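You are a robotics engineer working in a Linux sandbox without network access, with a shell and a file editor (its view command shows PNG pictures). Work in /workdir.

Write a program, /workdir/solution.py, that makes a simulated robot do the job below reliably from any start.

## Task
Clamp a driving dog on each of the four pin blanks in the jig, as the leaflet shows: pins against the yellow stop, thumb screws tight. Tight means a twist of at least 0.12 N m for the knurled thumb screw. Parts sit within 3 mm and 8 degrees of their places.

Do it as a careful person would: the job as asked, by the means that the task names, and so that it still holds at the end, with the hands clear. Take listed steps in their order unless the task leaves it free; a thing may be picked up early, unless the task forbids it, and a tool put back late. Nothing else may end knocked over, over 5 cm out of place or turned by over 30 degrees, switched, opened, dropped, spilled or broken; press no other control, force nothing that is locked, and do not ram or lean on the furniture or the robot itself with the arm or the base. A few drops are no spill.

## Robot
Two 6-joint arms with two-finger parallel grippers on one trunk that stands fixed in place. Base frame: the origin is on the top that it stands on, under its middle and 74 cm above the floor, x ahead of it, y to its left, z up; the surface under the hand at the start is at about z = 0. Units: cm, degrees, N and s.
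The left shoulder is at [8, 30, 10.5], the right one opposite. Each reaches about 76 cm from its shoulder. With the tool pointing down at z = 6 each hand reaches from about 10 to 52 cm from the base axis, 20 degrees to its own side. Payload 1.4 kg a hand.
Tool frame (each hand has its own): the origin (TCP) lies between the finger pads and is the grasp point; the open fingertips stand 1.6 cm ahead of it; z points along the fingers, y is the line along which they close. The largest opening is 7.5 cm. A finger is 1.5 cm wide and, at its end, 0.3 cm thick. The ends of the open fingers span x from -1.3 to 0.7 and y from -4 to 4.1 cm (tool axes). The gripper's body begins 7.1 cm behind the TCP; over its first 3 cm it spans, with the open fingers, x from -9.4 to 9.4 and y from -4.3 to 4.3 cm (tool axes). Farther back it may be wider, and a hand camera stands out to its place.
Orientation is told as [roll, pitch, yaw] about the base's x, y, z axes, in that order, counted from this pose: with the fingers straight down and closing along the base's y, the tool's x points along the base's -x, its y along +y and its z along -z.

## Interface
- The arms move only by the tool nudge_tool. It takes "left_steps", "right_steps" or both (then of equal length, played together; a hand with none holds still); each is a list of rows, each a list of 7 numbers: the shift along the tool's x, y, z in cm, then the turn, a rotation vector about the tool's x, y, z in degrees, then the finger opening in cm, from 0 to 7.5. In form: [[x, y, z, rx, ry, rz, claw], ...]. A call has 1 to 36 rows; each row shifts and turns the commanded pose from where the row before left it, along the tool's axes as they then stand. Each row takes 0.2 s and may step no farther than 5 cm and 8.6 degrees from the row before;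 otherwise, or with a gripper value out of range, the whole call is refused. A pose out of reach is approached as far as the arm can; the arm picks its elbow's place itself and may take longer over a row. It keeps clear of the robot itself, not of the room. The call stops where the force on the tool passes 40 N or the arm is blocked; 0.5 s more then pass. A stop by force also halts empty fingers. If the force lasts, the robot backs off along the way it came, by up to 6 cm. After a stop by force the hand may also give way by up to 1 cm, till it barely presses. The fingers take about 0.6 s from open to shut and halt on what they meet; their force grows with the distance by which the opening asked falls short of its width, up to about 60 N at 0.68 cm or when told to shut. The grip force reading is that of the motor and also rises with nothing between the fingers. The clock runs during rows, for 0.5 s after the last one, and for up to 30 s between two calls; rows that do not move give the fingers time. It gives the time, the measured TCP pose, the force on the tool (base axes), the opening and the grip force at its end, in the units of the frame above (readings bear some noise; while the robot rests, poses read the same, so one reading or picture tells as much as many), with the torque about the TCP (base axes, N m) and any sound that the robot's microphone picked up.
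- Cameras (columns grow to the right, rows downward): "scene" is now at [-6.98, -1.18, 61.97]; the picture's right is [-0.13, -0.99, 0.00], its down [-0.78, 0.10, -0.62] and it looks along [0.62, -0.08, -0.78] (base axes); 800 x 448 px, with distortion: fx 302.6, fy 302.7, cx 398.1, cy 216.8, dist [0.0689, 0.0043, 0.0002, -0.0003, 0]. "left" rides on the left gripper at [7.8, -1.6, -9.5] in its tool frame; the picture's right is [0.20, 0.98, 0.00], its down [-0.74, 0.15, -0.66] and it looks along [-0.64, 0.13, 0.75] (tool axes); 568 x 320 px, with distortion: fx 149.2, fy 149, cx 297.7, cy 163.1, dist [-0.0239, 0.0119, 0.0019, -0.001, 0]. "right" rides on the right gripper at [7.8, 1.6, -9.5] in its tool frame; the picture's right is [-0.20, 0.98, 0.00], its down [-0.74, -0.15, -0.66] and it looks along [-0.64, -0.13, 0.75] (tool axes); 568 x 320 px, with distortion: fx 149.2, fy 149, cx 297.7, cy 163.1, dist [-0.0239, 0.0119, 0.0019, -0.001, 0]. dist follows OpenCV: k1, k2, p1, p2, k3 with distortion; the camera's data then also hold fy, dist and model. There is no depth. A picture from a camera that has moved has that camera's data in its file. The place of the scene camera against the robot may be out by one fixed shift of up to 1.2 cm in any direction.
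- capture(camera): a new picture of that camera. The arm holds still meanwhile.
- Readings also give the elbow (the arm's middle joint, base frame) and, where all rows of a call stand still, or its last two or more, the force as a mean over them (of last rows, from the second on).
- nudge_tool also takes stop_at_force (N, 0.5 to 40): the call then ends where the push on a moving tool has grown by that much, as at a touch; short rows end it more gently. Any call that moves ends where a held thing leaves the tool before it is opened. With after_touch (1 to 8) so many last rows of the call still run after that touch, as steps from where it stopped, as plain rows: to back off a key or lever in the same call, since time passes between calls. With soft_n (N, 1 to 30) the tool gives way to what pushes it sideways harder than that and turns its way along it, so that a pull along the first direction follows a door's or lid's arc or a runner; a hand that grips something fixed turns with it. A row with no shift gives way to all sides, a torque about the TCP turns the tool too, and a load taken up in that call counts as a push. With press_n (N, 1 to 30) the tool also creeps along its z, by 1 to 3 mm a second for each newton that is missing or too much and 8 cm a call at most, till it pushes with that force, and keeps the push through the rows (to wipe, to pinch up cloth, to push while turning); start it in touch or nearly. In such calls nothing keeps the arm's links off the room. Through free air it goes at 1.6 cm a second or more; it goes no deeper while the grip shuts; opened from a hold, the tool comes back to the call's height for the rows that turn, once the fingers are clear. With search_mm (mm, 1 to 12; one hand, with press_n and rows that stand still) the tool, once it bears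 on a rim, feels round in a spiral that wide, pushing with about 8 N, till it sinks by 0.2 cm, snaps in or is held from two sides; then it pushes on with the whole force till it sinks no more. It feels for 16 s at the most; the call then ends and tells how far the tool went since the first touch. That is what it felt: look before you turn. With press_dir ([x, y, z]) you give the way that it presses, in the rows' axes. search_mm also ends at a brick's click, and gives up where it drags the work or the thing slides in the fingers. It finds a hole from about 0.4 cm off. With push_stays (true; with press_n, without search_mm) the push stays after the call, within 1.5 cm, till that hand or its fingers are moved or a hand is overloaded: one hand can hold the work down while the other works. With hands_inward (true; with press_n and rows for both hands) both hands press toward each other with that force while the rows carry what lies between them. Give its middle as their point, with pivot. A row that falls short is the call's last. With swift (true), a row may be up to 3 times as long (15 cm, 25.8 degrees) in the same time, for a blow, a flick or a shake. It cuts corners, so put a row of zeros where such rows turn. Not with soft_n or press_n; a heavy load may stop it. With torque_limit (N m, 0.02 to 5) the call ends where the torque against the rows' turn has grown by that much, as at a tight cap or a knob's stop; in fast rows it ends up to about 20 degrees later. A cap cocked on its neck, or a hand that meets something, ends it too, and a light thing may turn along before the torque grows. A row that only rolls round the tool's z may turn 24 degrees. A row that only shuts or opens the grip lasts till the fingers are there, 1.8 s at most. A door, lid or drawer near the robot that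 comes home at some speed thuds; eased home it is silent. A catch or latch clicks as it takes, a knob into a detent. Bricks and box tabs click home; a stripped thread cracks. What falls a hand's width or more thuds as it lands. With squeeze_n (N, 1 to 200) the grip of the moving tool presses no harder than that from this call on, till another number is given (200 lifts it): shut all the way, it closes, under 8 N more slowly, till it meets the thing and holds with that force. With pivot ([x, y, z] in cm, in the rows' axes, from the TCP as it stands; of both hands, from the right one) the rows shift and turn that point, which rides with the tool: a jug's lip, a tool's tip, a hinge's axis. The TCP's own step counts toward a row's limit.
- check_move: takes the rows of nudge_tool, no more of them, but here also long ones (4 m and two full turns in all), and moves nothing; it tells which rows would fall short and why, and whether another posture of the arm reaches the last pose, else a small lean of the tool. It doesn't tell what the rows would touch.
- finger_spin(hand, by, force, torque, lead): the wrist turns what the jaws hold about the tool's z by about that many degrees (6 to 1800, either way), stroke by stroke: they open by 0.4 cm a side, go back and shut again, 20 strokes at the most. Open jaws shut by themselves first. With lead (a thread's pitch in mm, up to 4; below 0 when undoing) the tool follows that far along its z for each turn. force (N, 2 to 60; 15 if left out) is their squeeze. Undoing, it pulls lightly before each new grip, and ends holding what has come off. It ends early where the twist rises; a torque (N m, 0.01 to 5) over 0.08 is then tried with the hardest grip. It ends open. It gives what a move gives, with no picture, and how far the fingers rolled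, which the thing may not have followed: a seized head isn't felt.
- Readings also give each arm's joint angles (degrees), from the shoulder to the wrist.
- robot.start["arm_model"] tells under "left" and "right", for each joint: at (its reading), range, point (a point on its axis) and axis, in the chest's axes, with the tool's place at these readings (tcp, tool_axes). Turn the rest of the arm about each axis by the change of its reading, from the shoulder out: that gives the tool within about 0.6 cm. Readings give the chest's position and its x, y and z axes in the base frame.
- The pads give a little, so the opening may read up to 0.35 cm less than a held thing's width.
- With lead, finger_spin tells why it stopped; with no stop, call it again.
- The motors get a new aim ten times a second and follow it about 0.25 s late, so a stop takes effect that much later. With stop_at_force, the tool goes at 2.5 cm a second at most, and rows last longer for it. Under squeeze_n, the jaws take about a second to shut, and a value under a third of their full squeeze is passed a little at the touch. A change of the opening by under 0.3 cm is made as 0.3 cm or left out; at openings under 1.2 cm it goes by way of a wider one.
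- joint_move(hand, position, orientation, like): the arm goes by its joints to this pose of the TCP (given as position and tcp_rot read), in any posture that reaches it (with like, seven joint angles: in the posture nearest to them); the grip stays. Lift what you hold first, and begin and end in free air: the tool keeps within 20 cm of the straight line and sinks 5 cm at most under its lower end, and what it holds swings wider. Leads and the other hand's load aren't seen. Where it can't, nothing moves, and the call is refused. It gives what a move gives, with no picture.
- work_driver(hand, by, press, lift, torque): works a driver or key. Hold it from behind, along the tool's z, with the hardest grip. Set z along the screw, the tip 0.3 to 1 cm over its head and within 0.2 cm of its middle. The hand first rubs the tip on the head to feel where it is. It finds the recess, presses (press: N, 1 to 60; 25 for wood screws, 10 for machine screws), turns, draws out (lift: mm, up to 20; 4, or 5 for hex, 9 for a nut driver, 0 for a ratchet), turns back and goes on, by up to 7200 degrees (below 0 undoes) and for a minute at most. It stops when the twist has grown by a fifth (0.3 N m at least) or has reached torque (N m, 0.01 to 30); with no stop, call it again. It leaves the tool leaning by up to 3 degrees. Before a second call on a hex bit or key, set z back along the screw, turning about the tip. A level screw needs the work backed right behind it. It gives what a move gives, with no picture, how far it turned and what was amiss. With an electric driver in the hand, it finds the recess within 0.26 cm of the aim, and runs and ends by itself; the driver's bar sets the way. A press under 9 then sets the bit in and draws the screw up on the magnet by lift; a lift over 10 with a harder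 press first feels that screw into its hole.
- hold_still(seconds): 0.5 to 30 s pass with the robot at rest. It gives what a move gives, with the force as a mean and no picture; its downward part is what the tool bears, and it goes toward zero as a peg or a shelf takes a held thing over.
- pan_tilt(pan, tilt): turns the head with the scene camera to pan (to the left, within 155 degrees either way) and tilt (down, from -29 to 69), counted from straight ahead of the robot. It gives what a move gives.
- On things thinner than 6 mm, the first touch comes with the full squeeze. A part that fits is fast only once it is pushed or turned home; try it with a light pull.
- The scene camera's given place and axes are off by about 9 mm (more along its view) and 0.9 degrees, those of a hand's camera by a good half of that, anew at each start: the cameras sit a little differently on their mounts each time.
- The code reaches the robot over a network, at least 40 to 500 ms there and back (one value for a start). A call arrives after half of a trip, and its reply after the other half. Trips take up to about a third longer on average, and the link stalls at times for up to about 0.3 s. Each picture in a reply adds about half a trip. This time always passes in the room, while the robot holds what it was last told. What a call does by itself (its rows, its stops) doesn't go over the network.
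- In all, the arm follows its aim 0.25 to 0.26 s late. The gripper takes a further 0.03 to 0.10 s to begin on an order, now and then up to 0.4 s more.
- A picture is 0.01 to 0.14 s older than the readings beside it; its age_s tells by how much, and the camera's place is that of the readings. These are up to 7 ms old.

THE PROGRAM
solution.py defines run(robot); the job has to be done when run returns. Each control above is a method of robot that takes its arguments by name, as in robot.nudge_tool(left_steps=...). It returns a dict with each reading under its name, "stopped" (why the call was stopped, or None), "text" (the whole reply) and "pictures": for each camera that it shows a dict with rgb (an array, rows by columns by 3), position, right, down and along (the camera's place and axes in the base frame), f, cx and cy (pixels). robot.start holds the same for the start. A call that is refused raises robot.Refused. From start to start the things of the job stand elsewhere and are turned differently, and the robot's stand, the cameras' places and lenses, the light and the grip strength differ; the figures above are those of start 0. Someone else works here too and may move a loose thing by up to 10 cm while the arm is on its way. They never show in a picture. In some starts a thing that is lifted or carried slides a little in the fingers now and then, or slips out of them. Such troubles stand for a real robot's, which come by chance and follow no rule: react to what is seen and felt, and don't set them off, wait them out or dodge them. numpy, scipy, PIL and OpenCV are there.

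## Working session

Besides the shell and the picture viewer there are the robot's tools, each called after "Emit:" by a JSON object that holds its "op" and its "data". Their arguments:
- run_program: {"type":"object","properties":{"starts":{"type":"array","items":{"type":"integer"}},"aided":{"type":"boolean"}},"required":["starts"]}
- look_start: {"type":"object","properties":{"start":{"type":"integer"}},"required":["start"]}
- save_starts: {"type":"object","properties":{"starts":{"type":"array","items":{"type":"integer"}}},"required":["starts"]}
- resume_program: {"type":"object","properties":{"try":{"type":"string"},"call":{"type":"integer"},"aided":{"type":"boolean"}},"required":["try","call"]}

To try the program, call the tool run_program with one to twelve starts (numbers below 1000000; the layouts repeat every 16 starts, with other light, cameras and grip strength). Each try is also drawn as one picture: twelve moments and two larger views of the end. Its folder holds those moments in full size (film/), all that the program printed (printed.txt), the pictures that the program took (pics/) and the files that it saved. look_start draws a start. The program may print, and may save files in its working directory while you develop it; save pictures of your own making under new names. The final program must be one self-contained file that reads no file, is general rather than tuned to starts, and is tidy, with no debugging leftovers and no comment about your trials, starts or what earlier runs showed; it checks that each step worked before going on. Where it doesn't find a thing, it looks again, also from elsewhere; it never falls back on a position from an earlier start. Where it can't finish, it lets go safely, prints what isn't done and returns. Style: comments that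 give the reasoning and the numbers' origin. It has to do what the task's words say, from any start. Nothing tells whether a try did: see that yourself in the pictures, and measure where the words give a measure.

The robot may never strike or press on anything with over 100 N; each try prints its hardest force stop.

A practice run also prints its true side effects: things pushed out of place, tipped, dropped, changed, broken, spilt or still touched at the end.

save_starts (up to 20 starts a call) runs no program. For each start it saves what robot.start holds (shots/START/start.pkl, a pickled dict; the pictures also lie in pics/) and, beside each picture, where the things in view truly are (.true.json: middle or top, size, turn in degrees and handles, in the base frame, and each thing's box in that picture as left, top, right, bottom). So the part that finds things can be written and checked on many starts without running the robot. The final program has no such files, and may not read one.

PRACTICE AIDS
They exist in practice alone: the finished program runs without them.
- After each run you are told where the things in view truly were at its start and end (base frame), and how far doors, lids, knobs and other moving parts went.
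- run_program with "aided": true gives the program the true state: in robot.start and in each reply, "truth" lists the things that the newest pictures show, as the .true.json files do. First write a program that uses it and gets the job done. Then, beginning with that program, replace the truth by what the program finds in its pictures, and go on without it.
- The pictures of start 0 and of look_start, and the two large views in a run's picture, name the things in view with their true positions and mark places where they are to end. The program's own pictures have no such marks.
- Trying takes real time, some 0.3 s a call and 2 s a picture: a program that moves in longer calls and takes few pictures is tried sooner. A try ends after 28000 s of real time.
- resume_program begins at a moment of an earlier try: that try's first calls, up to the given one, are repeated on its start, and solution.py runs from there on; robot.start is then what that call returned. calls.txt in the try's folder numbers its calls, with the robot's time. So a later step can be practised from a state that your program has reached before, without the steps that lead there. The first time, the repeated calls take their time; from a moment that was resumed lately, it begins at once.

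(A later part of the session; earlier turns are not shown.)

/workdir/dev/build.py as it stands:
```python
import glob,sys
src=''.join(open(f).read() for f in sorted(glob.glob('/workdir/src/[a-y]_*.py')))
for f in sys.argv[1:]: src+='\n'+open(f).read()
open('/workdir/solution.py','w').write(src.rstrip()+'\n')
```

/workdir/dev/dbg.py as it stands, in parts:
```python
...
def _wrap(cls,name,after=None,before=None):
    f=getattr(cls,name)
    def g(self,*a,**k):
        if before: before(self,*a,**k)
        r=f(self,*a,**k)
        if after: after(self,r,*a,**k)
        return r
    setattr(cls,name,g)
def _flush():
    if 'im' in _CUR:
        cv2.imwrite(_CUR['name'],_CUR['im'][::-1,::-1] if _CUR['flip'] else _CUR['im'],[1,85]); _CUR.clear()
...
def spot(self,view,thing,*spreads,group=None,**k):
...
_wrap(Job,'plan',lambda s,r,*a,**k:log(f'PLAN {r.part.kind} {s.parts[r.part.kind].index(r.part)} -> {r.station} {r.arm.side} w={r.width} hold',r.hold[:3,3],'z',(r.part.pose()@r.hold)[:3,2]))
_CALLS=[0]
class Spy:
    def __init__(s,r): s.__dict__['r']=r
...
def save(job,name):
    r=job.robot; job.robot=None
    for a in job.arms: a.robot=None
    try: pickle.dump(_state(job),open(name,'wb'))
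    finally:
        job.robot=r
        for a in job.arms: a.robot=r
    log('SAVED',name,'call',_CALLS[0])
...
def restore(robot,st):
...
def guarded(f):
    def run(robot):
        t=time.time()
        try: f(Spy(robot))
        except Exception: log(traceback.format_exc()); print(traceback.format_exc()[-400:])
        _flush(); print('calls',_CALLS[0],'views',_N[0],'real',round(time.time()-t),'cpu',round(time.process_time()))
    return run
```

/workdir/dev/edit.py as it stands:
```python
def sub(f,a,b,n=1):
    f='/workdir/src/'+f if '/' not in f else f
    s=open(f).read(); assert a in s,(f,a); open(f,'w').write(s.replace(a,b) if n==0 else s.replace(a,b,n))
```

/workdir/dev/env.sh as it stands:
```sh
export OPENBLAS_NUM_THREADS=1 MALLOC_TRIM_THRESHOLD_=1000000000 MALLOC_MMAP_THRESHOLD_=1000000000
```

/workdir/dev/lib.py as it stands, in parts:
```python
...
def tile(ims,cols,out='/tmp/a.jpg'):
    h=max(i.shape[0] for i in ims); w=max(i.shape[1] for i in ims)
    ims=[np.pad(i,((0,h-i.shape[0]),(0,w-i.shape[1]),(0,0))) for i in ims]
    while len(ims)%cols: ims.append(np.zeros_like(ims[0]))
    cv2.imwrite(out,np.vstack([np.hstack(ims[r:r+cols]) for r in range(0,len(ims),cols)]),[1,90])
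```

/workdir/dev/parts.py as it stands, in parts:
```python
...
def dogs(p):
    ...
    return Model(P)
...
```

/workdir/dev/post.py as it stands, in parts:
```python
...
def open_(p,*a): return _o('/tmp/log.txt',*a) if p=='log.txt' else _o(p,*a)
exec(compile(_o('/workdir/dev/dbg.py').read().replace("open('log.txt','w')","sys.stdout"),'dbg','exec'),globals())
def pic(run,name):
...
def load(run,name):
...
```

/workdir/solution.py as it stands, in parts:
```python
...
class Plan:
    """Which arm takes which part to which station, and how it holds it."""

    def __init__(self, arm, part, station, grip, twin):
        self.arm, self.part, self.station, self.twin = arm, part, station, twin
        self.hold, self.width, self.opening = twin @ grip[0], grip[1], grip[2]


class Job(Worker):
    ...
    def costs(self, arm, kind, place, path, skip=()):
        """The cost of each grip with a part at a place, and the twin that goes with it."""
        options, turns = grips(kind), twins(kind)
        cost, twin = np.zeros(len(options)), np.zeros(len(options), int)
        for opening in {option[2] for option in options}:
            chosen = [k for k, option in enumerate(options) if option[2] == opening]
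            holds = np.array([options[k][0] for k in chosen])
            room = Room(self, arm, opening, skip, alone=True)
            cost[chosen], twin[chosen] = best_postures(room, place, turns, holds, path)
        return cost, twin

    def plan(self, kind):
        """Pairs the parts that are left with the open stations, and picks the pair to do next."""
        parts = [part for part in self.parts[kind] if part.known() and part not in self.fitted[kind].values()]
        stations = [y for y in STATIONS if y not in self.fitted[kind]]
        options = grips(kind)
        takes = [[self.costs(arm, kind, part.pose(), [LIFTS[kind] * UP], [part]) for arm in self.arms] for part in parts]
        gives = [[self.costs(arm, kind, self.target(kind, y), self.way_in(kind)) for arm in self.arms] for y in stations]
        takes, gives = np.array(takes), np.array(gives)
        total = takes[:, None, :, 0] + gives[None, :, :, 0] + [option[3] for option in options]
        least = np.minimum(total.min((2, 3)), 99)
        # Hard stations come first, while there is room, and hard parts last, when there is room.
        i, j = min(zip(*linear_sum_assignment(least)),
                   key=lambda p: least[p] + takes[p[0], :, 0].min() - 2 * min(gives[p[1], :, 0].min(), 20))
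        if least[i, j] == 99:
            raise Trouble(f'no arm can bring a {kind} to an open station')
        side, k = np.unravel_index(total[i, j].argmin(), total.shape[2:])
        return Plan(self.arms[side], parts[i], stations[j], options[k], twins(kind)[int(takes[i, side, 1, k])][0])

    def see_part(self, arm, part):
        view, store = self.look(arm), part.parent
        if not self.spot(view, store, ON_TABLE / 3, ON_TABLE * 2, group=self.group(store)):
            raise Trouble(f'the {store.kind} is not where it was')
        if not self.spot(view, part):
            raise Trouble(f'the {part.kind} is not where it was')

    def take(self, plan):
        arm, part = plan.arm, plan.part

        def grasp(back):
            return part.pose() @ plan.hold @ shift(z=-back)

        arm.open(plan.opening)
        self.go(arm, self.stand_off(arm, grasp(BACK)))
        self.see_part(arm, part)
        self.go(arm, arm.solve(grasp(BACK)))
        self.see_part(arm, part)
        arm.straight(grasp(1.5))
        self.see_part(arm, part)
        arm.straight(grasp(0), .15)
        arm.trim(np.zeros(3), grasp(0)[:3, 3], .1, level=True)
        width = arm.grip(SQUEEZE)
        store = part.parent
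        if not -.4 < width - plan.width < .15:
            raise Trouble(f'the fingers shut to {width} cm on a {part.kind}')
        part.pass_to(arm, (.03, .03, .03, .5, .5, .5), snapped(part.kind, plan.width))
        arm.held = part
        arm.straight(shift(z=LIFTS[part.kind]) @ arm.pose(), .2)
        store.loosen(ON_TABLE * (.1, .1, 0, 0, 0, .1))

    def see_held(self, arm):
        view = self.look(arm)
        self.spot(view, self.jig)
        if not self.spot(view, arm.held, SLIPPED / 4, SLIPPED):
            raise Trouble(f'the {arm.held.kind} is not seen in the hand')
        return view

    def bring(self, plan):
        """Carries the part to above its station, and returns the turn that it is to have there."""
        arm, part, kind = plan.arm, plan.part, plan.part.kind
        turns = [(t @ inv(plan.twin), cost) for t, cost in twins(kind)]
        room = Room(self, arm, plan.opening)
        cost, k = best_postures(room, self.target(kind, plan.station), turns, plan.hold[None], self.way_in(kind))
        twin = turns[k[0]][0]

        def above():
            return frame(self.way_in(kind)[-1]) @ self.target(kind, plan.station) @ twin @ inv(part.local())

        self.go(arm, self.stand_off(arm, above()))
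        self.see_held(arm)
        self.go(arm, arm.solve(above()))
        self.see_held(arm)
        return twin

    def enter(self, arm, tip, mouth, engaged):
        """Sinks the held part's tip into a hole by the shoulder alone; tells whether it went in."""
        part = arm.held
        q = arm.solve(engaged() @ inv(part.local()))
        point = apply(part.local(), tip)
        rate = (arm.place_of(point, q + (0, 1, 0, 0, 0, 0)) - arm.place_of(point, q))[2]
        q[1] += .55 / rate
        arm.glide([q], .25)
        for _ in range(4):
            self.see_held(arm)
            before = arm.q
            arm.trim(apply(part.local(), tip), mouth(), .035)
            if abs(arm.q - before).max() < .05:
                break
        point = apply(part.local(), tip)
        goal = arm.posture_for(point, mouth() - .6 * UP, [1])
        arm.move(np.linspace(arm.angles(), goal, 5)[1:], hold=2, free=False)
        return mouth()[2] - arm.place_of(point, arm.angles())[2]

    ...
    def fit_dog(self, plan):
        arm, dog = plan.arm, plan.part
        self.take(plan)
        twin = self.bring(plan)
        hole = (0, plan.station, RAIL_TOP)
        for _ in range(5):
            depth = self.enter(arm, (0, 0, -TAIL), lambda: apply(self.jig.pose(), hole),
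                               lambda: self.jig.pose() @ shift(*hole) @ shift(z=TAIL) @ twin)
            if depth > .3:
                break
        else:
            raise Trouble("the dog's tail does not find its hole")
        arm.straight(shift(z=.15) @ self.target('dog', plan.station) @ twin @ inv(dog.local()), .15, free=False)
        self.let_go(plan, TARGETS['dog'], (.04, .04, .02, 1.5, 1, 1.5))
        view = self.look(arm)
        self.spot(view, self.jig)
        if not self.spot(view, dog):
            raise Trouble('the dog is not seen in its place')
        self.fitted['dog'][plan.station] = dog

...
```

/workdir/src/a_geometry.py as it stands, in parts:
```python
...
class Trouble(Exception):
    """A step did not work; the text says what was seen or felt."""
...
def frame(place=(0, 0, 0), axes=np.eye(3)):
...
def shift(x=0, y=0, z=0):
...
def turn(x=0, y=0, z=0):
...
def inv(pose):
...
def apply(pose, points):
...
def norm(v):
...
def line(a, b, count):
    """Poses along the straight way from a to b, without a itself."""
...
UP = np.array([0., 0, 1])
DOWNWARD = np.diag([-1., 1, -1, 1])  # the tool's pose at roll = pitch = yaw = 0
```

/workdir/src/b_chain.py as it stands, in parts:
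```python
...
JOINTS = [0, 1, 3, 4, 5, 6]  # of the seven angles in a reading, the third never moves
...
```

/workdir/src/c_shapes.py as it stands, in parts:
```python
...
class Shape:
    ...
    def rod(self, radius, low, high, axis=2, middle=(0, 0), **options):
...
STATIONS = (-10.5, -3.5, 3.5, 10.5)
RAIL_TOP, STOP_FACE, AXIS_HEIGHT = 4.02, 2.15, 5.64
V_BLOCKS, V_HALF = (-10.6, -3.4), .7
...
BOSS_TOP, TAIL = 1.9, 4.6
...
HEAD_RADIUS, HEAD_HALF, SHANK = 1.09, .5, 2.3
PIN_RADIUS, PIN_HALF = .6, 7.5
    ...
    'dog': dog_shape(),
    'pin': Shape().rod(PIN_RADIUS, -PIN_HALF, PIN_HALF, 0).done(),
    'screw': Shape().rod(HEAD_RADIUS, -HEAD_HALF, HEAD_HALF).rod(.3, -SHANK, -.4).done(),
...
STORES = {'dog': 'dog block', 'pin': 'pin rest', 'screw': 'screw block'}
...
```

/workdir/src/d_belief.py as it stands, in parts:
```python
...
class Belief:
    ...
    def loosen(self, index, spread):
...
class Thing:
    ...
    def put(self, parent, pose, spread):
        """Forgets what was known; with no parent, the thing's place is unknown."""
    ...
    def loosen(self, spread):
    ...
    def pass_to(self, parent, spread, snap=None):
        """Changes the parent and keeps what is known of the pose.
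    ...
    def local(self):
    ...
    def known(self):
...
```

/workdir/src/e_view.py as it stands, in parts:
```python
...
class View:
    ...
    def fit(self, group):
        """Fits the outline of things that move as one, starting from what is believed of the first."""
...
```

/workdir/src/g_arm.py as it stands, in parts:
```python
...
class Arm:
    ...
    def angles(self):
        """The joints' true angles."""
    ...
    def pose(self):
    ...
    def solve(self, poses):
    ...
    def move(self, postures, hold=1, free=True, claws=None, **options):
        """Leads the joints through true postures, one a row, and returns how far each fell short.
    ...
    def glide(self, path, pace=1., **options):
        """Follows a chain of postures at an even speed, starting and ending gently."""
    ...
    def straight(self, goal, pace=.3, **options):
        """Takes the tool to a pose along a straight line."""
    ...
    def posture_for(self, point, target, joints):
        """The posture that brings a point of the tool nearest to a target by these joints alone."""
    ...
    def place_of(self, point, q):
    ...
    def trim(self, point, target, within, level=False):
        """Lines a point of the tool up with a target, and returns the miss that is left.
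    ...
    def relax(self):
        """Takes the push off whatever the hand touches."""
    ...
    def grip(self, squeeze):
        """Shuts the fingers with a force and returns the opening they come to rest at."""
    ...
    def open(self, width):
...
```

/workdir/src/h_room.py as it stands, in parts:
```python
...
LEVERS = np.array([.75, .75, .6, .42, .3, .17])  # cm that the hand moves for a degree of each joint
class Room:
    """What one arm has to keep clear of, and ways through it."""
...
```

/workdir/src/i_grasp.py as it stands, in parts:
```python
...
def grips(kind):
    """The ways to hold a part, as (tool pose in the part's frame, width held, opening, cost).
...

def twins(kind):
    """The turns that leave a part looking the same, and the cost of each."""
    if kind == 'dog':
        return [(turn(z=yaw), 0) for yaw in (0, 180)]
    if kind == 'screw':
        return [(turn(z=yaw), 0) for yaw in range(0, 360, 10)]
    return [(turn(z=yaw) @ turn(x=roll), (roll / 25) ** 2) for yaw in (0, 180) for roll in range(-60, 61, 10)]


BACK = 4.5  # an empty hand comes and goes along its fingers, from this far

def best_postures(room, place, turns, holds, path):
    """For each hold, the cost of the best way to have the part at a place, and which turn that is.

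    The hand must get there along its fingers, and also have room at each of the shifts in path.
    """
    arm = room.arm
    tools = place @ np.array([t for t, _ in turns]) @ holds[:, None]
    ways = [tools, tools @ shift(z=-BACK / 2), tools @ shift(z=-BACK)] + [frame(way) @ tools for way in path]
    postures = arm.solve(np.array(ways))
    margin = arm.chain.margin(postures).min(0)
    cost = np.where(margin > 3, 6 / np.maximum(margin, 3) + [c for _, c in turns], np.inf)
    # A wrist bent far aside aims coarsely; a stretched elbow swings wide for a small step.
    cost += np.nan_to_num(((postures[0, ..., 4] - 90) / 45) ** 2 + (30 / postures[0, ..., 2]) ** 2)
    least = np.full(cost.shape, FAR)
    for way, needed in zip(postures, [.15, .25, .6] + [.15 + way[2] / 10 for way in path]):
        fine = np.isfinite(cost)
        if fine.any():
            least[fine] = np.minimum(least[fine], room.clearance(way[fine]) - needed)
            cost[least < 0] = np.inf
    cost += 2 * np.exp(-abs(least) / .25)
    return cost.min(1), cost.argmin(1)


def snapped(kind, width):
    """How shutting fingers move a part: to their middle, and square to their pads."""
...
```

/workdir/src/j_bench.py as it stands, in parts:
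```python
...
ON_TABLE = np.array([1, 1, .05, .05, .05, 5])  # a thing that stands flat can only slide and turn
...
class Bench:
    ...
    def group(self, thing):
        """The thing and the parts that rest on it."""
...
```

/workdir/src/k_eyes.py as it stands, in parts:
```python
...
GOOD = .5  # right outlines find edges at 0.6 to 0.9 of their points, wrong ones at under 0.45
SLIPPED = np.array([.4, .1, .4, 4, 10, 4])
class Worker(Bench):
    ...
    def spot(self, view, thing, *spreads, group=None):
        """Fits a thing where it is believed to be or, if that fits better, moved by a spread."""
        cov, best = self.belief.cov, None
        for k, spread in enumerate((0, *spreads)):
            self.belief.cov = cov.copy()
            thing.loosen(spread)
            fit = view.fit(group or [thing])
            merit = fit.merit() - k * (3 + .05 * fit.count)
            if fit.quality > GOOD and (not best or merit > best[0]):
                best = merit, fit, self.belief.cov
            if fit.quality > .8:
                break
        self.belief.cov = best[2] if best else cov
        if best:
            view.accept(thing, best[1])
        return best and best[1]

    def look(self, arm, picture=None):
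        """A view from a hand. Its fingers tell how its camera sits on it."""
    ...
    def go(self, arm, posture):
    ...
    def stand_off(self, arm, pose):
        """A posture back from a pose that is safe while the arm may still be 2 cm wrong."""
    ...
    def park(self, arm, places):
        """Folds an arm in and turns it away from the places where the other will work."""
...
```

```bash
cd /workdir && . dev/env.sh && cd dev && python - <<'E'
from edit import sub
f='i_grasp.py'
sub(f,'def best_postures(room, place, turns, holds, path):','def grasp_costs(room, place, turns, holds, path=()):')
sub(f,'"""For each hold, the cost of the best way to have the part at a place, and which turn that is.','"""The cost of having a part at a place, for each hold (rows) and each of its turns (columns).')
sub(f,'''    cost += 2 * np.exp(-abs(least) / .25)
    return cost.min(1), cost.argmin(1)''','''    return cost + 2 * np.exp(-abs(least) / .25)''')
sub(f,'''def twins(kind):''','''def sliding_grips(places):
    """Holds for pushing a pin along. They are shallow: a finger is narrowest at its end."""
    leans = np.arange(-60, 61, 10)
    return (np.array([shift(along) @ DOWNWARD @ turn(y=lean) @ shift(.1, 0, -1.2) for along in places for lean in leans]),
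            np.tile((leans / 35) ** 2, len(places)))


def twins(kind):''')
E
cat > ../src/l_job.py <<'E'
# ----------------------------------------------------------------------------------- the job

# Where each part is brought to, at a station: the dog seated, the pin laid in the V blocks
# 4 mm short of its dog, the screw with its tip on the boss.
TARGETS = {'dog': shift(0, 0, AXIS_HEIGHT), 'pin': shift(-1.1 - PIN_HALF, 0, AXIS_HEIGHT),
           'screw': shift(0, 0, AXIS_HEIGHT + BOSS_TOP + SHANK)}
# how far a part must rise to be free of its store, and how far above its target it arrives
LIFTS = {'dog': (4.2, 5), 'pin': (3, 3), 'screw': (4, 2.5)}
SQUEEZE = 25


class Plan:
    """Which arm takes which part to which station, and how it holds it."""

    def __init__(self, arm, part, station, grip, twin):
        self.arm, self.part, self.station, self.twin = arm, part, station, twin
        self.hold, self.width, self.opening = twin @ grip[0], grip[1], grip[2]


class Job(Worker):
    def __init__(self, robot):
        super().__init__(robot)
        self.fitted = {kind: {} for kind in STORES}  # the part at each station

    def target(self, kind, station):
        return self.jig.pose() @ shift(y=station) @ TARGETS[kind]

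    def costs(self, arm, kind, place, lift, skip=()):
        """The cost of each grip with a part at a place, and the twin that goes with it."""
        options, turns = grips(kind), twins(kind)
        cost = np.zeros((len(options), len(turns)))
        for opening in {option[2] for option in options}:
            chosen = [k for k, option in enumerate(options) if option[2] == opening]
            holds = np.array([options[k][0] for k in chosen])
            cost[chosen] = grasp_costs(Room(self, arm, opening, skip, alone=True), place, turns, holds, [lift * UP])
        return cost.min(1), cost.argmin(1)

    def plan(self, kind):
        """Pairs the parts that are left with the open stations, and picks the pair to do next."""
        parts = [part for part in self.parts[kind] if part.known() and part not in self.fitted[kind].values()]
        stations = [y for y in STATIONS if y not in self.fitted[kind]]
        options = grips(kind)
        takes = [[self.costs(arm, kind, part.pose(), LIFTS[kind][0], [part]) for arm in self.arms] for part in parts]
        gives = [[self.costs(arm, kind, self.target(kind, y), LIFTS[kind][1]) for arm in self.arms] for y in stations]
        takes, gives = np.array(takes), np.array(gives)
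        total = takes[:, None, :, 0] + gives[None, :, :, 0] + [option[3] for option in options]
        least = np.minimum(total.min((2, 3)), 99)
        # Hard stations come first, while there is room, and hard parts last, when there is room.
        i, j = min(zip(*linear_sum_assignment(least)),
                   key=lambda p: least[p] + takes[p[0], :, 0].min() - 2 * min(gives[p[1], :, 0].min(), 20))
        if least[i, j] == 99:
            raise Trouble(f'no arm can bring a {kind} to an open station')
        side, k = np.unravel_index(total[i, j].argmin(), total.shape[2:])
        return Plan(self.arms[side], parts[i], stations[j], options[k], twins(kind)[int(takes[i, side, 1, k])][0])

    def see_part(self, arm, part, *spreads):
        view, home = self.look(arm), part.parent
        if home is self.jig:
            self.spot(view, home)
        elif not self.spot(view, home, ON_TABLE / 3, ON_TABLE * 2, group=self.group(home)):
            raise Trouble(f'the {home.kind} is not where it was')
        if not self.spot(view, part, *spreads):
            raise Trouble(f'the {part.kind} is not where it was')

    def reach(self, plan):
        """Brings the open fingers round the part, looking at it ever closer."""
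        arm, part = plan.arm, plan.part

        def grasp(back):
            return part.pose() @ plan.hold @ shift(z=-back)

        arm.open(plan.opening)
        if norm((arm.solve(grasp(BACK)) - arm.angles()) * LEVERS) > 10:
            self.go(arm, self.stand_off(arm, grasp(BACK)))
            self.see_part(arm, part)
        self.go(arm, arm.solve(grasp(BACK)))
        self.see_part(arm, part)
        arm.straight(grasp(2.5))
        self.see_part(arm, part)
        arm.straight(grasp(0), .15)
        arm.trim(np.array([0, 0, 1.]), grasp(-1)[:3, 3], .08, level=True)

    def clasp(self, plan, squeeze=SQUEEZE):
        arm, part = plan.arm, plan.part
        width = arm.grip(squeeze)
        if not -.4 < width - plan.width < .15:
            raise Trouble(f'the fingers shut to {width} cm on a {part.kind}')
        part.pass_to(arm, (.03, .03, .03, .5, .5, .5), snapped(part.kind, plan.width))
        arm.held = part

    def take(self, plan):
        store = plan.part.parent
        self.reach(plan)
        self.clasp(plan)
        plan.arm.straight(shift(z=LIFTS[plan.part.kind][0]) @ plan.arm.pose(), .2)
        store.loosen(ON_TABLE * (.1, .1, 0, 0, 0, .1))

    def see_held(self, arm):
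        view = self.look(arm)
        self.spot(view, self.jig)
        if not self.spot(view, arm.held, SLIPPED / 4, SLIPPED):
            raise Trouble(f'the {arm.held.kind} is not seen in the hand')
        return view

    def bring(self, plan):
        """Carries the part to above its station, and returns the turn that it is to have there."""
        arm, part, kind = plan.arm, plan.part, plan.part.kind
        turns = [(t @ inv(plan.twin), cost) for t, cost in twins(kind)]
        room = Room(self, arm, plan.opening)
        cost = grasp_costs(room, self.target(kind, plan.station), turns, plan.hold[None], [LIFTS[kind][1] * UP])
        twin = turns[cost.argmin()][0]

        def above():
            return shift(z=LIFTS[kind][1]) @ self.target(kind, plan.station) @ twin @ inv(part.local())

        self.go(arm, self.stand_off(arm, above()))
        self.see_held(arm)
        self.go(arm, arm.solve(above()))
        self.see_held(arm)
        return twin

    def enter(self, arm, tip, mouth, engaged):
        """Sinks the held part's tip into a hole by the shoulder alone; tells whether it went in."""
        part = arm.held
        q = arm.solve(engaged() @ inv(part.local()))
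        point = apply(part.local(), tip)
        rate = (arm.place_of(point, q + (0, 1, 0, 0, 0, 0)) - arm.place_of(point, q))[2]
        q[1] += .55 / rate
        arm.glide([q], .25)
        for _ in range(4):
            self.see_held(arm)
            before = arm.q
            arm.trim(apply(part.local(), tip), mouth(), .035)
            if abs(arm.q - before).max() < .05:
                break
        point = apply(part.local(), tip)
        goal = arm.posture_for(point, mouth() - .6 * UP, [1])
        arm.move(np.linspace(arm.angles(), goal, 5)[1:], hold=2, free=False)
        return mouth()[2] - arm.place_of(point, arm.angles())[2]

    def let_go(self, plan, seat, spread):
        arm, part = plan.arm, plan.part
        arm.relax()
        arm.open(plan.opening)
        arm.held = None
        part.put(self.jig, shift(y=plan.station) @ seat, spread)
        arm.straight(arm.pose() @ shift(z=-BACK))
        self.see_part(arm, part)

    def fit_dog(self, plan):
        arm, dog = plan.arm, plan.part
        self.take(plan)
        twin = self.bring(plan)
        hole = (0, plan.station, RAIL_TOP)
        for _ in range(5):
            depth = self.enter(arm, (0, 0, -TAIL), lambda: apply(self.jig.pose(), hole),
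                               lambda: self.jig.pose() @ shift(*hole) @ shift(z=TAIL) @ twin)
            if depth > .3:
                break
        else:
            raise Trouble("the dog's tail does not find its hole")
        arm.straight(shift(z=.15) @ self.target('dog', plan.station) @ twin @ inv(dog.local()), .15, free=False)
        self.let_go(plan, TARGETS['dog'], (.04, .04, .02, 1.5, 1, 1.5))
        self.fitted['dog'][plan.station] = dog

    def lying(self, pin):
        """The pin as it will lie in the V blocks once it is let go."""
        return shift((inv(self.jig.pose()) @ pin.pose())[0, 3], 0, AXIS_HEIGHT), (.1, .01, .01, 0, .05, .05)

    def fit_pin(self, plan):
        arm, pin = plan.arm, plan.part
        self.take(plan)
        twin = self.bring(plan)

        def at(height):
            return shift(z=height) @ self.target('pin', plan.station) @ twin @ inv(pin.local())

        arm.straight(at(1), .2)
        self.see_held(arm)
        arm.straight(at(-.05), .1, free=False)
        self.let_go(plan, *self.lying(pin))
        self.fitted['pin'][plan.station] = pin
        self.push_home(arm, plan.station)

    def push_home(self, arm, station):
        """Slides a pin through its dog to the stop, in as many strokes as the V blocks leave room for."""
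        pin = self.fitted['pin'][station]
        for _ in range(6):
            left = STOP_FACE - PIN_HALF - pin.local()[0, 3]
            if left < .1:
                return
            holds, extra = sliding_grips(np.arange(-9.2, -7.5, .2) - pin.local()[0, 3])
            room, turns = Room(self, arm, 2.3, [pin]), twins('pin')
            extra = grasp_costs(room, pin.pose(), turns, holds) + extra[:, None]
            for stroke in (left + .1, left / 2):
                cost = extra + grasp_costs(room, pin.pose() @ shift(stroke), turns, holds)
                if np.isfinite(cost.min()):
                    break
            else:
                raise Trouble('there is no room to slide the pin')
            k, j = np.unravel_index(cost.argmin(), cost.shape)
            plan = Plan(arm, pin, station, (holds[k], 2 * PIN_RADIUS, 2.3), turns[j][0])
            self.reach(plan)
            start = pin.pose() @ plan.hold
            self.clasp(plan)
            # Aiming 2.5 mm too low keeps the pin down in the V blocks with some 2 N.
            ahead = self.jig.pose()[:3, 0] * (stroke + .3 * (stroke > left))
            start = shift(z=-.25) @ start
            arm.move(arm.solve(np.r_[[start] * 2, line(start, frame(ahead) @ start, int(stroke / .35) + 2)]), hold=2, free=False)
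            self.let_go(plan, *self.lying(pin))
        raise Trouble('the pin does not reach the stop')


E
cat > x3.py <<'E'
@guarded
def run(robot):
    job=restore(robot,pickle.load(open('/workdir/runs/011_start4/dogs.pkl','rb')))
    job.park(job.arms[1],[job.jig.pose()[:3,3],job.stores['pin'].pose()[:3,3]])
    for k in range(4):
        plan=job.plan('pin')
        job.fit_pin(plan)
    job.park(job.arms[0],[job.jig.pose()[:3,3],job.stores['screw'].pose()[:3,3]])
    save(job,'pins.pkl')
E
cd ..; python dev/build.py dev/dbg.py dev/x3.py
```

```text
(no output)
```

Emit:
{"op": "resume_program", "data": {"try": "011_start4", "call": 108}}

```text
start 4: the program ran to its end; ended at 516 s after 159 calls; force stops 0; side effects: none; picture: runs/012_start4/film.png
truly, at the start (base frame, cm): tailed driving dog middle [33.3, -41.8, 3.7], turned -67.0 degrees; plain pin blank middle [31.5, 31.6, 2.6], turned -73.0 degrees; tailed driving dog middle [35.8, -47.7, 3.7], turned -67.0 degrees; plain pin blank middle [32.8, 27.6, 2.6], turned -73.0 degrees; tailed driving dog middle [39.2, -39.4, 3.7], turned -67.0 degrees; plain pin blank middle [34.0, 23.6, 2.6], turned -73.0 degrees; tailed driving dog middle [41.7, -45.3, 3.7], turned -67.0 degrees; plain pin blank middle [35.2, 19.6, 2.6], turned -73.0 degrees; knurled thumb screw middle [19.1, -38.8, 1.8], turned -80.0 degrees; knurled thumb screw middle [20.0, -43.9, 1.8], turned -80.0 degrees; knurled thumb screw middle [24.2, -37.9, 1.8], turned -80.0 degrees; knurled thumb screw middle [25.1, -43.0, 1.8], turned -80.0 degrees; pin rest middle [33.4, 25.6, 1.4], turned -73.0 degrees; screw block middle [22.1, -40.9, 0.9], turned -80.0 degrees; dog block middle [37.5, -43.5, 1.4], turned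 -67.0 degrees; brown crate middle [67.0, 35.5, 5.2], turned -87.0 degrees
truly, at the end (base frame, cm): tailed driving dog middle [35.4, -27.5, 4.3], turned -90.0 degrees; plain pin blank middle [30.0, -6.5, 5.6], turned -90.0 degrees; tailed driving dog middle [35.4, -6.5, 4.3], turned 89.0 degrees; plain pin blank middle [29.9, -13.5, 5.6], turned -90.0 degrees; tailed driving dog middle [35.4, -20.5, 4.3], turned -90.0 degrees; plain pin blank middle [30.0, -20.5, 5.6], turned -90.0 degrees; plain pin blank middle [35.2, 19.6, 2.6], turned -73.0 degrees; knurled thumb screw middle [19.1, -38.8, 1.8], turned -80.0 degrees; knurled thumb screw middle [20.0, -43.9, 1.8], turned -80.0 degrees; knurled thumb screw middle [24.2, -37.9, 1.8], turned -80.0 degrees; knurled thumb screw middle [25.1, -43.0, 1.8], turned -80.0 degrees; screw block middle [22.1, -40.9, 0.9], turned -80.0 degrees; leaflet middle [56.3, -13.4, 13.3], turned -91.0 degrees; dog block middle [37.5, -43.5, 1.4], turned -68.0 degrees; pin rest middle [33.4, 25.6, 1.4], turned -73.0 degrees
412, in reach
    self.go(arm, self.stand_off(arm, grasp(BACK)))
    ~~~~~~~^^^^^^^^^^^^^^^^^^^^^^^^^^^^^^^^^^^^^^^
  File "solution.py", line 1307, in go
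    arm.glide(self.room(arm).route(posture))
              ~~~~~~~~~~~~~~~~~~~~^^^^^^^^^
  File "solution.py", line 1099, in route
    raise Trouble(f'no clear way for the {self.arm.side} arm')
<run_path>.Trouble: no clear way for the right arm

calls 267 views 42 real 242 cpu 89
```

```bash
cd /workdir && grep -vE "fingers|^      move" runs/012_start4/log.txt | cut -c1-170 | head -120 | grep -vE "^-- view" | awk 'NR<=45 || /PLAN/'
```

```text
PLAN pin 3 -> 10.5 left w=1.2 hold [-0.55  0.    0.78] z [ 0.12  0.04 -0.99]
   pin rest q=0.72 n=917 s=7.2 moved [-0.47  0.55  0.3  -1.36  1.42 -2.17] z -0.02
   pin q=0.58 n=102 s=0.1 moved [ 0.03 -0.02  0.   -0.    0.   -0.  ] z 2.58
   pin rest q=0.73 n=977 s=4.8 moved [-0.08  0.03  0.04 -0.05  0.14 -0.05] z -0.01
   pin q=0.62 n=101 s=0.3 moved [ 0.01 -0.01 -0.    0.    0.   -0.02] z 2.59
   pin rest q=0.74 n=1042 s=5.4 moved [ 0.02  0.03 -0.   -0.02 -0.05  0.02] z 0.0
   pin q=0.64 n=105 s=1.1 moved [ 0.01 -0.01 -0.    0.01  0.   -0.  ] z 2.6
   trim left 0.053
   grip 1.13
   jig q=0.75 n=881 s=45.7 moved [ 0.15 -0.91  0.6  -1.52 -0.    0.23] z 0.07
   pin q=0.63 n=113 s=0.6 moved [ 0.02  0.   -0.01  0.    0.19 -0.14] in jig [-9.33 11.57 12.22] [-57.29   0.77   0.06]
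   jig q=0.76 n=1104 s=46.5 moved [-0.16 -0.26  0.12 -0.28 -0.03 -0.23] z 0.06
   pin q=0.70 n=101 s=0.4 moved [ 0.   -0.01  0.01 -0.01  0.08  0.05] in jig [-8.44 11.02  8.21] [-57.3   -0.53   0.2 ]
   jig q=0.67 n=1130 s=140.4 moved [-0.11 -0.13  0.07 -0.04 -0.16 -0.13] z 0.05
   pin q=0.73 n=102 s=0.8 moved [-0.   -0.01  0.01 -0.01  0.12  0.05] in jig [-8.53 10.77  6.17] [-57.3   -0.27   0.15]
   jig q=0.77 n=1010 s=17.5 moved [ 0.02  0.06 -0.1   0.06  0.11  0.14] z 0.05
   pin q=0.66 n=102 s=2.5 moved [ 0.1   0.01  0.   -0.    0.   -0.03] in jig [-8.46 10.51  5.64] [57.3  -0.01  0.  ]
   jig q=0.77 n=1017 s=15.3 moved [-0.18 -0.03 -0.11  0.07  0.24 -0.13] z 0.05
   pin q=0.58 n=84 s=0.5 moved [ 0.    0.01  0.    0.    0.   -0.02] in jig [-8.46 10.51  5.64] [57.3  -0.02 -0.  ]
   jig q=0.78 n=1080 s=35.5 moved [ 0.06  0.05 -0.03 -0.03  0.08  0.13] z 0.05
   pin q=0.58 n=82 s=0.3 moved [ 0.    0.    0.    0.    0.   -0.01] in jig [-8.47 10.51  5.64] [57.3  -0.03 -0.  ]
   jig q=0.81 n=1076 s=11.4 moved [ 0.05 -0.01  0.02 -0.   -0.04  0.02] z 0.05
   pin q=0.54 n=88 s=0.0 moved [-0. -0. -0. -0. -0. -0.] in jig [-8.48 10.51  5.64] [57.3  -0.03 -0.  ]
   trim left 0.038
   grip 1.13
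   jig q=0.81 n=1125 s=8.4 moved [-0.08 -0.03 -0.01  0.01  0.04 -0.12] z 0.04
   pin q=0.56 n=79 s=0.7 moved [-0.07  0.01  0.    0.    0.   -0.01] in jig [-5.5  10.5   5.64] [57.3  -0.01 -0.  ]
   jig q=0.78 n=1025 s=5.3 moved [ 0.06 -0.01  0.05 -0.07 -0.04  0.07] z 0.05
   pin q=0.58 n=66 s=0.1 moved [ 0.    0.    0.    0.   -0.   -0.01] in jig [-5.5  10.5   5.64] [57.3  -0.01  0.  ]
   jig q=0.79 n=1013 s=52.3 moved [ 0.04  0.02 -0.    0.   -0.01  0.06] z 0.05
   pin q=0.55 n=64 s=0.3 moved [ 0.  0.  0.  0.  0. -0.] in jig [-5.51 10.5   5.64] [57.3  -0.01  0.  ]
   jig q=0.78 n=1094 s=13.9 moved [ 0.    0.02 -0.04  0.02  0.05  0.03] z 0.05
   pin q=0.56 n=68 s=0.1 moved [ 0.  0.  0.  0.  0. -0.] in jig [-5.51 10.5   5.64] [57.3  -0.01  0.  ]
   trim left 0.071
   grip 1.13
   jig q=0.79 n=1020 s=122.9 moved [-0.16 -0.11  0.03 -0.09  0.09 -0.21] z 0.05
   pin q=0.58 n=63 s=0.8 moved [-0.07 -0.01 -0.   -0.   -0.    0.  ] in jig [-5.45 10.5   5.64] [57.3  0.   0. ]
   jig q=0.79 n=1022 s=38.5 moved [ 0.07  0.03  0.02 -0.01 -0.03  0.09] z 0.05
   pin q=0.60 n=62 s=0.4 moved [ 0.01  0.01  0.    0.    0.   -0.  ] in jig [-5.46 10.5   5.64] [57.3 -0.   0. ]
   jig q=0.79 n=1113 s=5.1 moved [ 0.01  0.   -0.01  0.    0.01  0.02] z 0.05
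   pin q=0.55 n=66 s=0.1 moved [ 0.01  0.    0.   -0.    0.   -0.  ] in jig [-5.45 10.5   5.64] [57.3  -0.01  0.  ]
   trim left 0.081
   grip 1.13
   jig q=0.79 n=1015 s=3.7 moved [-0.02 -0.01  0.   -0.01  0.02 -0.02] z 0.05
   pin q=0.58 n=64 s=0.6 moved [-0.08  0.   -0.    0.   -0.   -0.  ] in jig [-5.41 10.5   5.64] [57.3 -0.   0. ]
PLAN pin 2 -> 3.5 left w=1.2 hold [-0.45  0.    0.75] z [ 0.24  0.08 -0.97]
PLAN pin 1 -> -3.5 left w=1.2 hold [-0.45  0.    0.75] z [ 0.24  0.08 -0.97]
```

```bash
cd /workdir && . dev/env.sh && cd dev && python - <<'E'
from edit import sub
f='l_job.py'
sub(f,'''        store = plan.part.parent
        self.reach(plan)''','''        store = plan.part.parent
        places = [thing[:3, 3] for thing in (plan.part.pose(), self.jig.pose(), self.target('pin', plan.station))]
        self.park(self.arms[plan.arm is self.arms[0]], places)
        self.reach(plan)''')
sub('c_shapes.py','4.02, 2.15, 5.64','4.02, 2.13, 5.64')
sub(f,'if left < .1:','if left < .15:')
# record what is needed to study the arms' errors
sub('/workdir/dev/dbg.py',"_CALLS=[0]\n","""_CALLS=[0]; _REC=[]
_wrap(Arm,'send',lambda s,r,c,*a,**k:_REC.append(('send',s.side,np.array(c),np.array(r[s.side+'_joint angles'])[JOINTS],r[s.side+'_ft_force'],r[s.side+'_moment'],r['clock'])))
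_wrap(Arm,'read',lambda s,r,*a:_REC.append(('read',s.side,s.q.copy(),s.reading.copy(),s.held and s.held.kind)))
_wrap(View,'accept',lambda s,r,t,f:_REC.append(('fit',getattr(s.eye.parent,'side',None),t.kind,f.pose,f.weight,f.pull,s.eye.local(),t.pose())))
""")
sub('/workdir/dev/dbg.py',"        _flush(); print(","        pickle.dump(_REC,open('rec.pkl','wb'))\n        _flush(); print(")
E
cat > x3.py <<'E'
@guarded
def run(robot):
    job=restore(robot,pickle.load(open('/workdir/runs/011_start4/dogs.pkl','rb')))
    for k in range(4):
        plan=job.plan('pin')
        job.fit_pin(plan)
    save(job,'pins.pkl')
    plan=job.plan('screw')
    job.take(plan); twin=job.bring(plan); dog=job.fitted['dog'][plan.station]
    arm=plan.arm
    v=job.look(arm); job.spot(v,dog,(.04,.04,.02,1.5,1,1.5))
    save(job,'above.pkl')
    d=job.enter(arm,(0,0,-SHANK),lambda:apply(dog.pose(),(0,0,BOSS_TOP)),lambda:job.target('screw',plan.station)@twin)
    job.see_held(arm)
    save(job,'entered.pkl')
E
cd ..; python dev/build.py dev/dbg.py dev/x3.py
```

```text
(no output)
```

Emit:
{"op": "resume_program", "data": {"try": "011_start4", "call": 108}}

```text
start 4: the program ran to its end; ended at 266 s after 28 calls; force stops 0; side effects: none; picture: runs/013_start4/film.png
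truly, at the start (base frame, cm): tailed driving dog middle [33.3, -41.8, 3.7], turned -67.0 degrees; plain pin blank middle [31.5, 31.6, 2.6], turned -73.0 degrees; tailed driving dog middle [35.8, -47.7, 3.7], turned -67.0 degrees; plain pin blank middle [32.8, 27.6, 2.6], turned -73.0 degrees; tailed driving dog middle [39.2, -39.4, 3.7], turned -67.0 degrees; plain pin blank middle [34.0, 23.6, 2.6], turned -73.0 degrees; tailed driving dog middle [41.7, -45.3, 3.7], turned -67.0 degrees; plain pin blank middle [35.2, 19.6, 2.6], turned -73.0 degrees; knurled thumb screw middle [19.1, -38.8, 1.8], turned -80.0 degrees; knurled thumb screw middle [20.0, -43.9, 1.8], turned -80.0 degrees; knurled thumb screw middle [24.2, -37.9, 1.8], turned -80.0 degrees; knurled thumb screw middle [25.1, -43.0, 1.8], turned -80.0 degrees; pin rest middle [33.4, 25.6, 1.4], turned -73.0 degrees; screw block middle [22.1, -40.9, 0.9], turned -80.0 degrees; dog block middle [37.5, -43.5, 1.4], turned -67.0 degrees; brown crate middle [67.0, 35.5, 5.2], turned -87.0 degrees
truly, at the end (base frame, cm): tailed driving dog middle [35.4, -27.5, 4.3], turned -90.0 degrees; plain pin blank middle [26.9, -6.5, 5.6], turned -90.0 degrees; tailed driving dog middle [35.4, -6.5, 4.3], turned 89.0 degrees; plain pin blank middle [32.8, 27.6, 2.6], turned -73.0 degrees; tailed driving dog middle [35.4, -20.5, 4.3], turned -90.0 degrees; plain pin blank middle [34.0, 23.6, 2.6], turned -73.0 degrees; tailed driving dog middle [35.4, -13.5, 4.3], turned 90.0 degrees; plain pin blank middle [35.2, 19.6, 2.6], turned -73.0 degrees; knurled thumb screw middle [19.1, -38.8, 1.8], turned -80.0 degrees; knurled thumb screw middle [20.0, -43.9, 1.8], turned -80.0 degrees; knurled thumb screw middle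 [24.2, -37.9, 1.8], turned -80.0 degrees; knurled thumb screw middle [25.1, -43.0, 1.8], turned -80.0 degrees; screw block middle [22.1, -40.9, 0.9], turned -80.0 degrees; dog block middle [37.5, -43.5, 1.4], turned -68.0 degrees; leaflet middle [56.3, -13.4, 13.3], turned -91.0 degrees; pin rest middle [33.4, 25.6, 1.4], turned -73.0 degrees
ome(arm, plan.station)
    ~~~~~~~~~~~~~~^^^^^^^^^^^^^^^^^^^
  File "solution.py", line 1543, in push_home
    self.reach(plan)
    ~~~~~~~~~~^^^^^^
  File "solution.py", line 1415, in reach
    self.see_part(arm, part)
    ~~~~~~~~~~~~~^^^^^^^^^^^
  File "solution.py", line 1401, in see_part
    raise Trouble(f'the {part.kind} is not where it was')
<run_path>.Trouble: the pin is not where it was

calls 136 views 9 real 64 cpu 23
```

```bash
cd /workdir && . dev/env.sh && grep -vE "fingers|^      move" runs/013_start4/log.txt | cut -c1-170 | sed -n '18,30p'; python - <<'E'
import cv2,numpy as np
a=[cv2.imread(f'/workdir/runs/013_start4/v00{i}.jpg')[300:900,450:1250] for i in (7,9)]
cv2.imwrite('/tmp/a.jpg',np.hstack(a),[1,88])
E
```

```text
   pin q=0.68 n=102 s=0.5 moved [ 0.   -0.01  0.01 -0.01  0.1   0.05] in jig [-8.7  10.83  8.25] [-57.3   -0.3    0.23]
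-- view 6 left call 126 [27.39 -5.51  7.45]
   jig q=0.70 n=1106 s=84.5 moved [-0.19 -0.28  0.11 -0.2  -0.13 -0.34] z 0.05
   pin q=0.73 n=98 s=0.4 moved [-0.   -0.    0.   -0.    0.11  0.02] in jig [-8.49 10.78  6.58] [-57.3   -0.29  -0.03]
-- view 7 left call 131 [26.93 -4.71 10.89]
   jig q=0.77 n=1009 s=9.6 moved [ 0.03  0.01 -0.03 -0.03  0.02  0.04] z 0.05
   pin q=0.67 n=95 s=1.3 moved [ 0.05  0.01 -0.   -0.    0.   -0.03] in jig [-8.55 10.5   5.64] [57.3  -0.02  0.  ]
-- view 8 left call 134 [25.55 -5.79 11.84]
   jig q=0.77 n=1059 s=58.6 moved [-0.31 -0.15 -0.1  -0.06  0.29 -0.31] z 0.05
   pin q=0.58 n=89 s=0.5 moved [-0.    0.01  0.    0.    0.   -0.02] in jig [-8.56 10.51  5.64] [57.3  -0.02 -0.  ]
-- view 9 left call 136 [25.76 -5.62 11.7 ]
   jig q=0.79 n=1093 s=11.8 moved [-0.03  0.01 -0.02  0.01  0.06 -0.04] z 0.05
   pin NOT SEEN q=0.45 n=87 s=0.4
```

View /tmp/a.jpg

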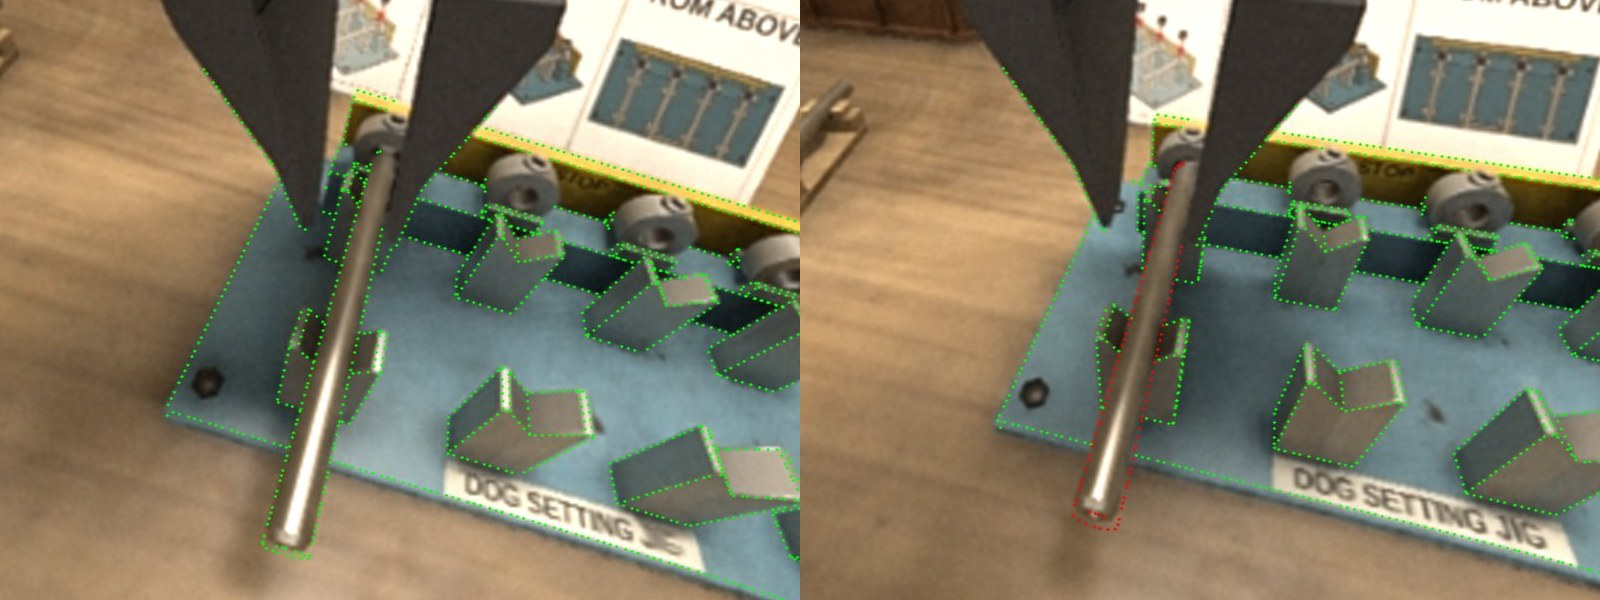

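```bash
cd /workdir && . dev/env.sh && cd dev && python - <<'E'
from edit import sub
f='k_eyes.py'
sub(f,"if fit.quality > GOOD and","if fit.quality > (GOOD if k else .33) and")
sub('c_shapes.py',"rod(PIN_RADIUS, -PIN_HALF, PIN_HALF, 0)","rod(PIN_RADIUS, .06 - PIN_HALF, PIN_HALF - .06, 0)")
E
cd ..; python dev/build.py dev/dbg.py dev/x3.py
```

```text
(no output)
```

Emit:
{"op": "resume_program", "data": {"try": "011_start4", "call": 108}}

```text
start 4: the program ran to its end; ended at 592 s after 197 calls; force stops 0; side effects: dog bolt is still touched; picture: runs/014_start4/film.png
truly, at the start (base frame, cm): tailed driving dog middle [33.3, -41.8, 3.7], turned -67.0 degrees; plain pin blank middle [31.5, 31.6, 2.6], turned -73.0 degrees; tailed driving dog middle [35.8, -47.7, 3.7], turned -67.0 degrees; plain pin blank middle [32.8, 27.6, 2.6], turned -73.0 degrees; tailed driving dog middle [39.2, -39.4, 3.7], turned -67.0 degrees; plain pin blank middle [34.0, 23.6, 2.6], turned -73.0 degrees; tailed driving dog middle [41.7, -45.3, 3.7], turned -67.0 degrees; plain pin blank middle [35.2, 19.6, 2.6], turned -73.0 degrees; knurled thumb screw middle [19.1, -38.8, 1.8], turned -80.0 degrees; knurled thumb screw middle [20.0, -43.9, 1.8], turned -80.0 degrees; knurled thumb screw middle [24.2, -37.9, 1.8], turned -80.0 degrees; knurled thumb screw middle [25.1, -43.0, 1.8], turned -80.0 degrees; pin rest middle [33.4, 25.6, 1.4], turned -73.0 degrees; screw block middle [22.1, -40.9, 0.9], turned -80.0 degrees; dog block middle [37.5, -43.5, 1.4], turned -67.0 degrees; brown crate middle [67.0, 35.5, 5.2], turned -87.0 degrees
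truly, at the end (base frame, cm): tailed driving dog middle [35.4, -27.5, 4.3], turned -90.0 degrees; plain pin blank middle [30.0, -6.5, 5.6], turned -90.0 degrees; tailed driving dog middle [35.4, -6.5, 4.3], turned 89.0 degrees; plain pin blank middle [30.0, -13.5, 5.6], turned -90.0 degrees; tailed driving dog middle [35.4, -20.5, 4.3], turned -90.0 degrees; plain pin blank middle [30.0, -20.5, 5.6], turned -90.0 degrees; tailed driving dog middle [35.4, -13.5, 4.3], turned 90.0 degrees; plain pin blank middle [30.0, -27.5, 5.6], turned -90.0 degrees; knurled thumb screw middle [19.1, -38.8, 1.8], turned -80.0 degrees; knurled thumb screw middle [35.3, -27.6, 8.5], turned -30.0 degrees; knurled thumb screw middle [24.2, -37.9, 1.8], turned -80.0 degrees; knurled thumb screw middle [25.1, -43.0, 1.8], turned -80.0 degrees; dog block middle [37.5, -43.5, 1.4], turned -68.0 degrees; screw block middle [22.1, -40.9, 0.9], turned -80.0 degrees; leaflet middle [56.3, -13.4, 13.3], turned -91.0 degrees; pin rest middle [33.3, 25.5, 1.4], turned -73.0 degrees
calls 305 views 58 real 332 cpu 85
```

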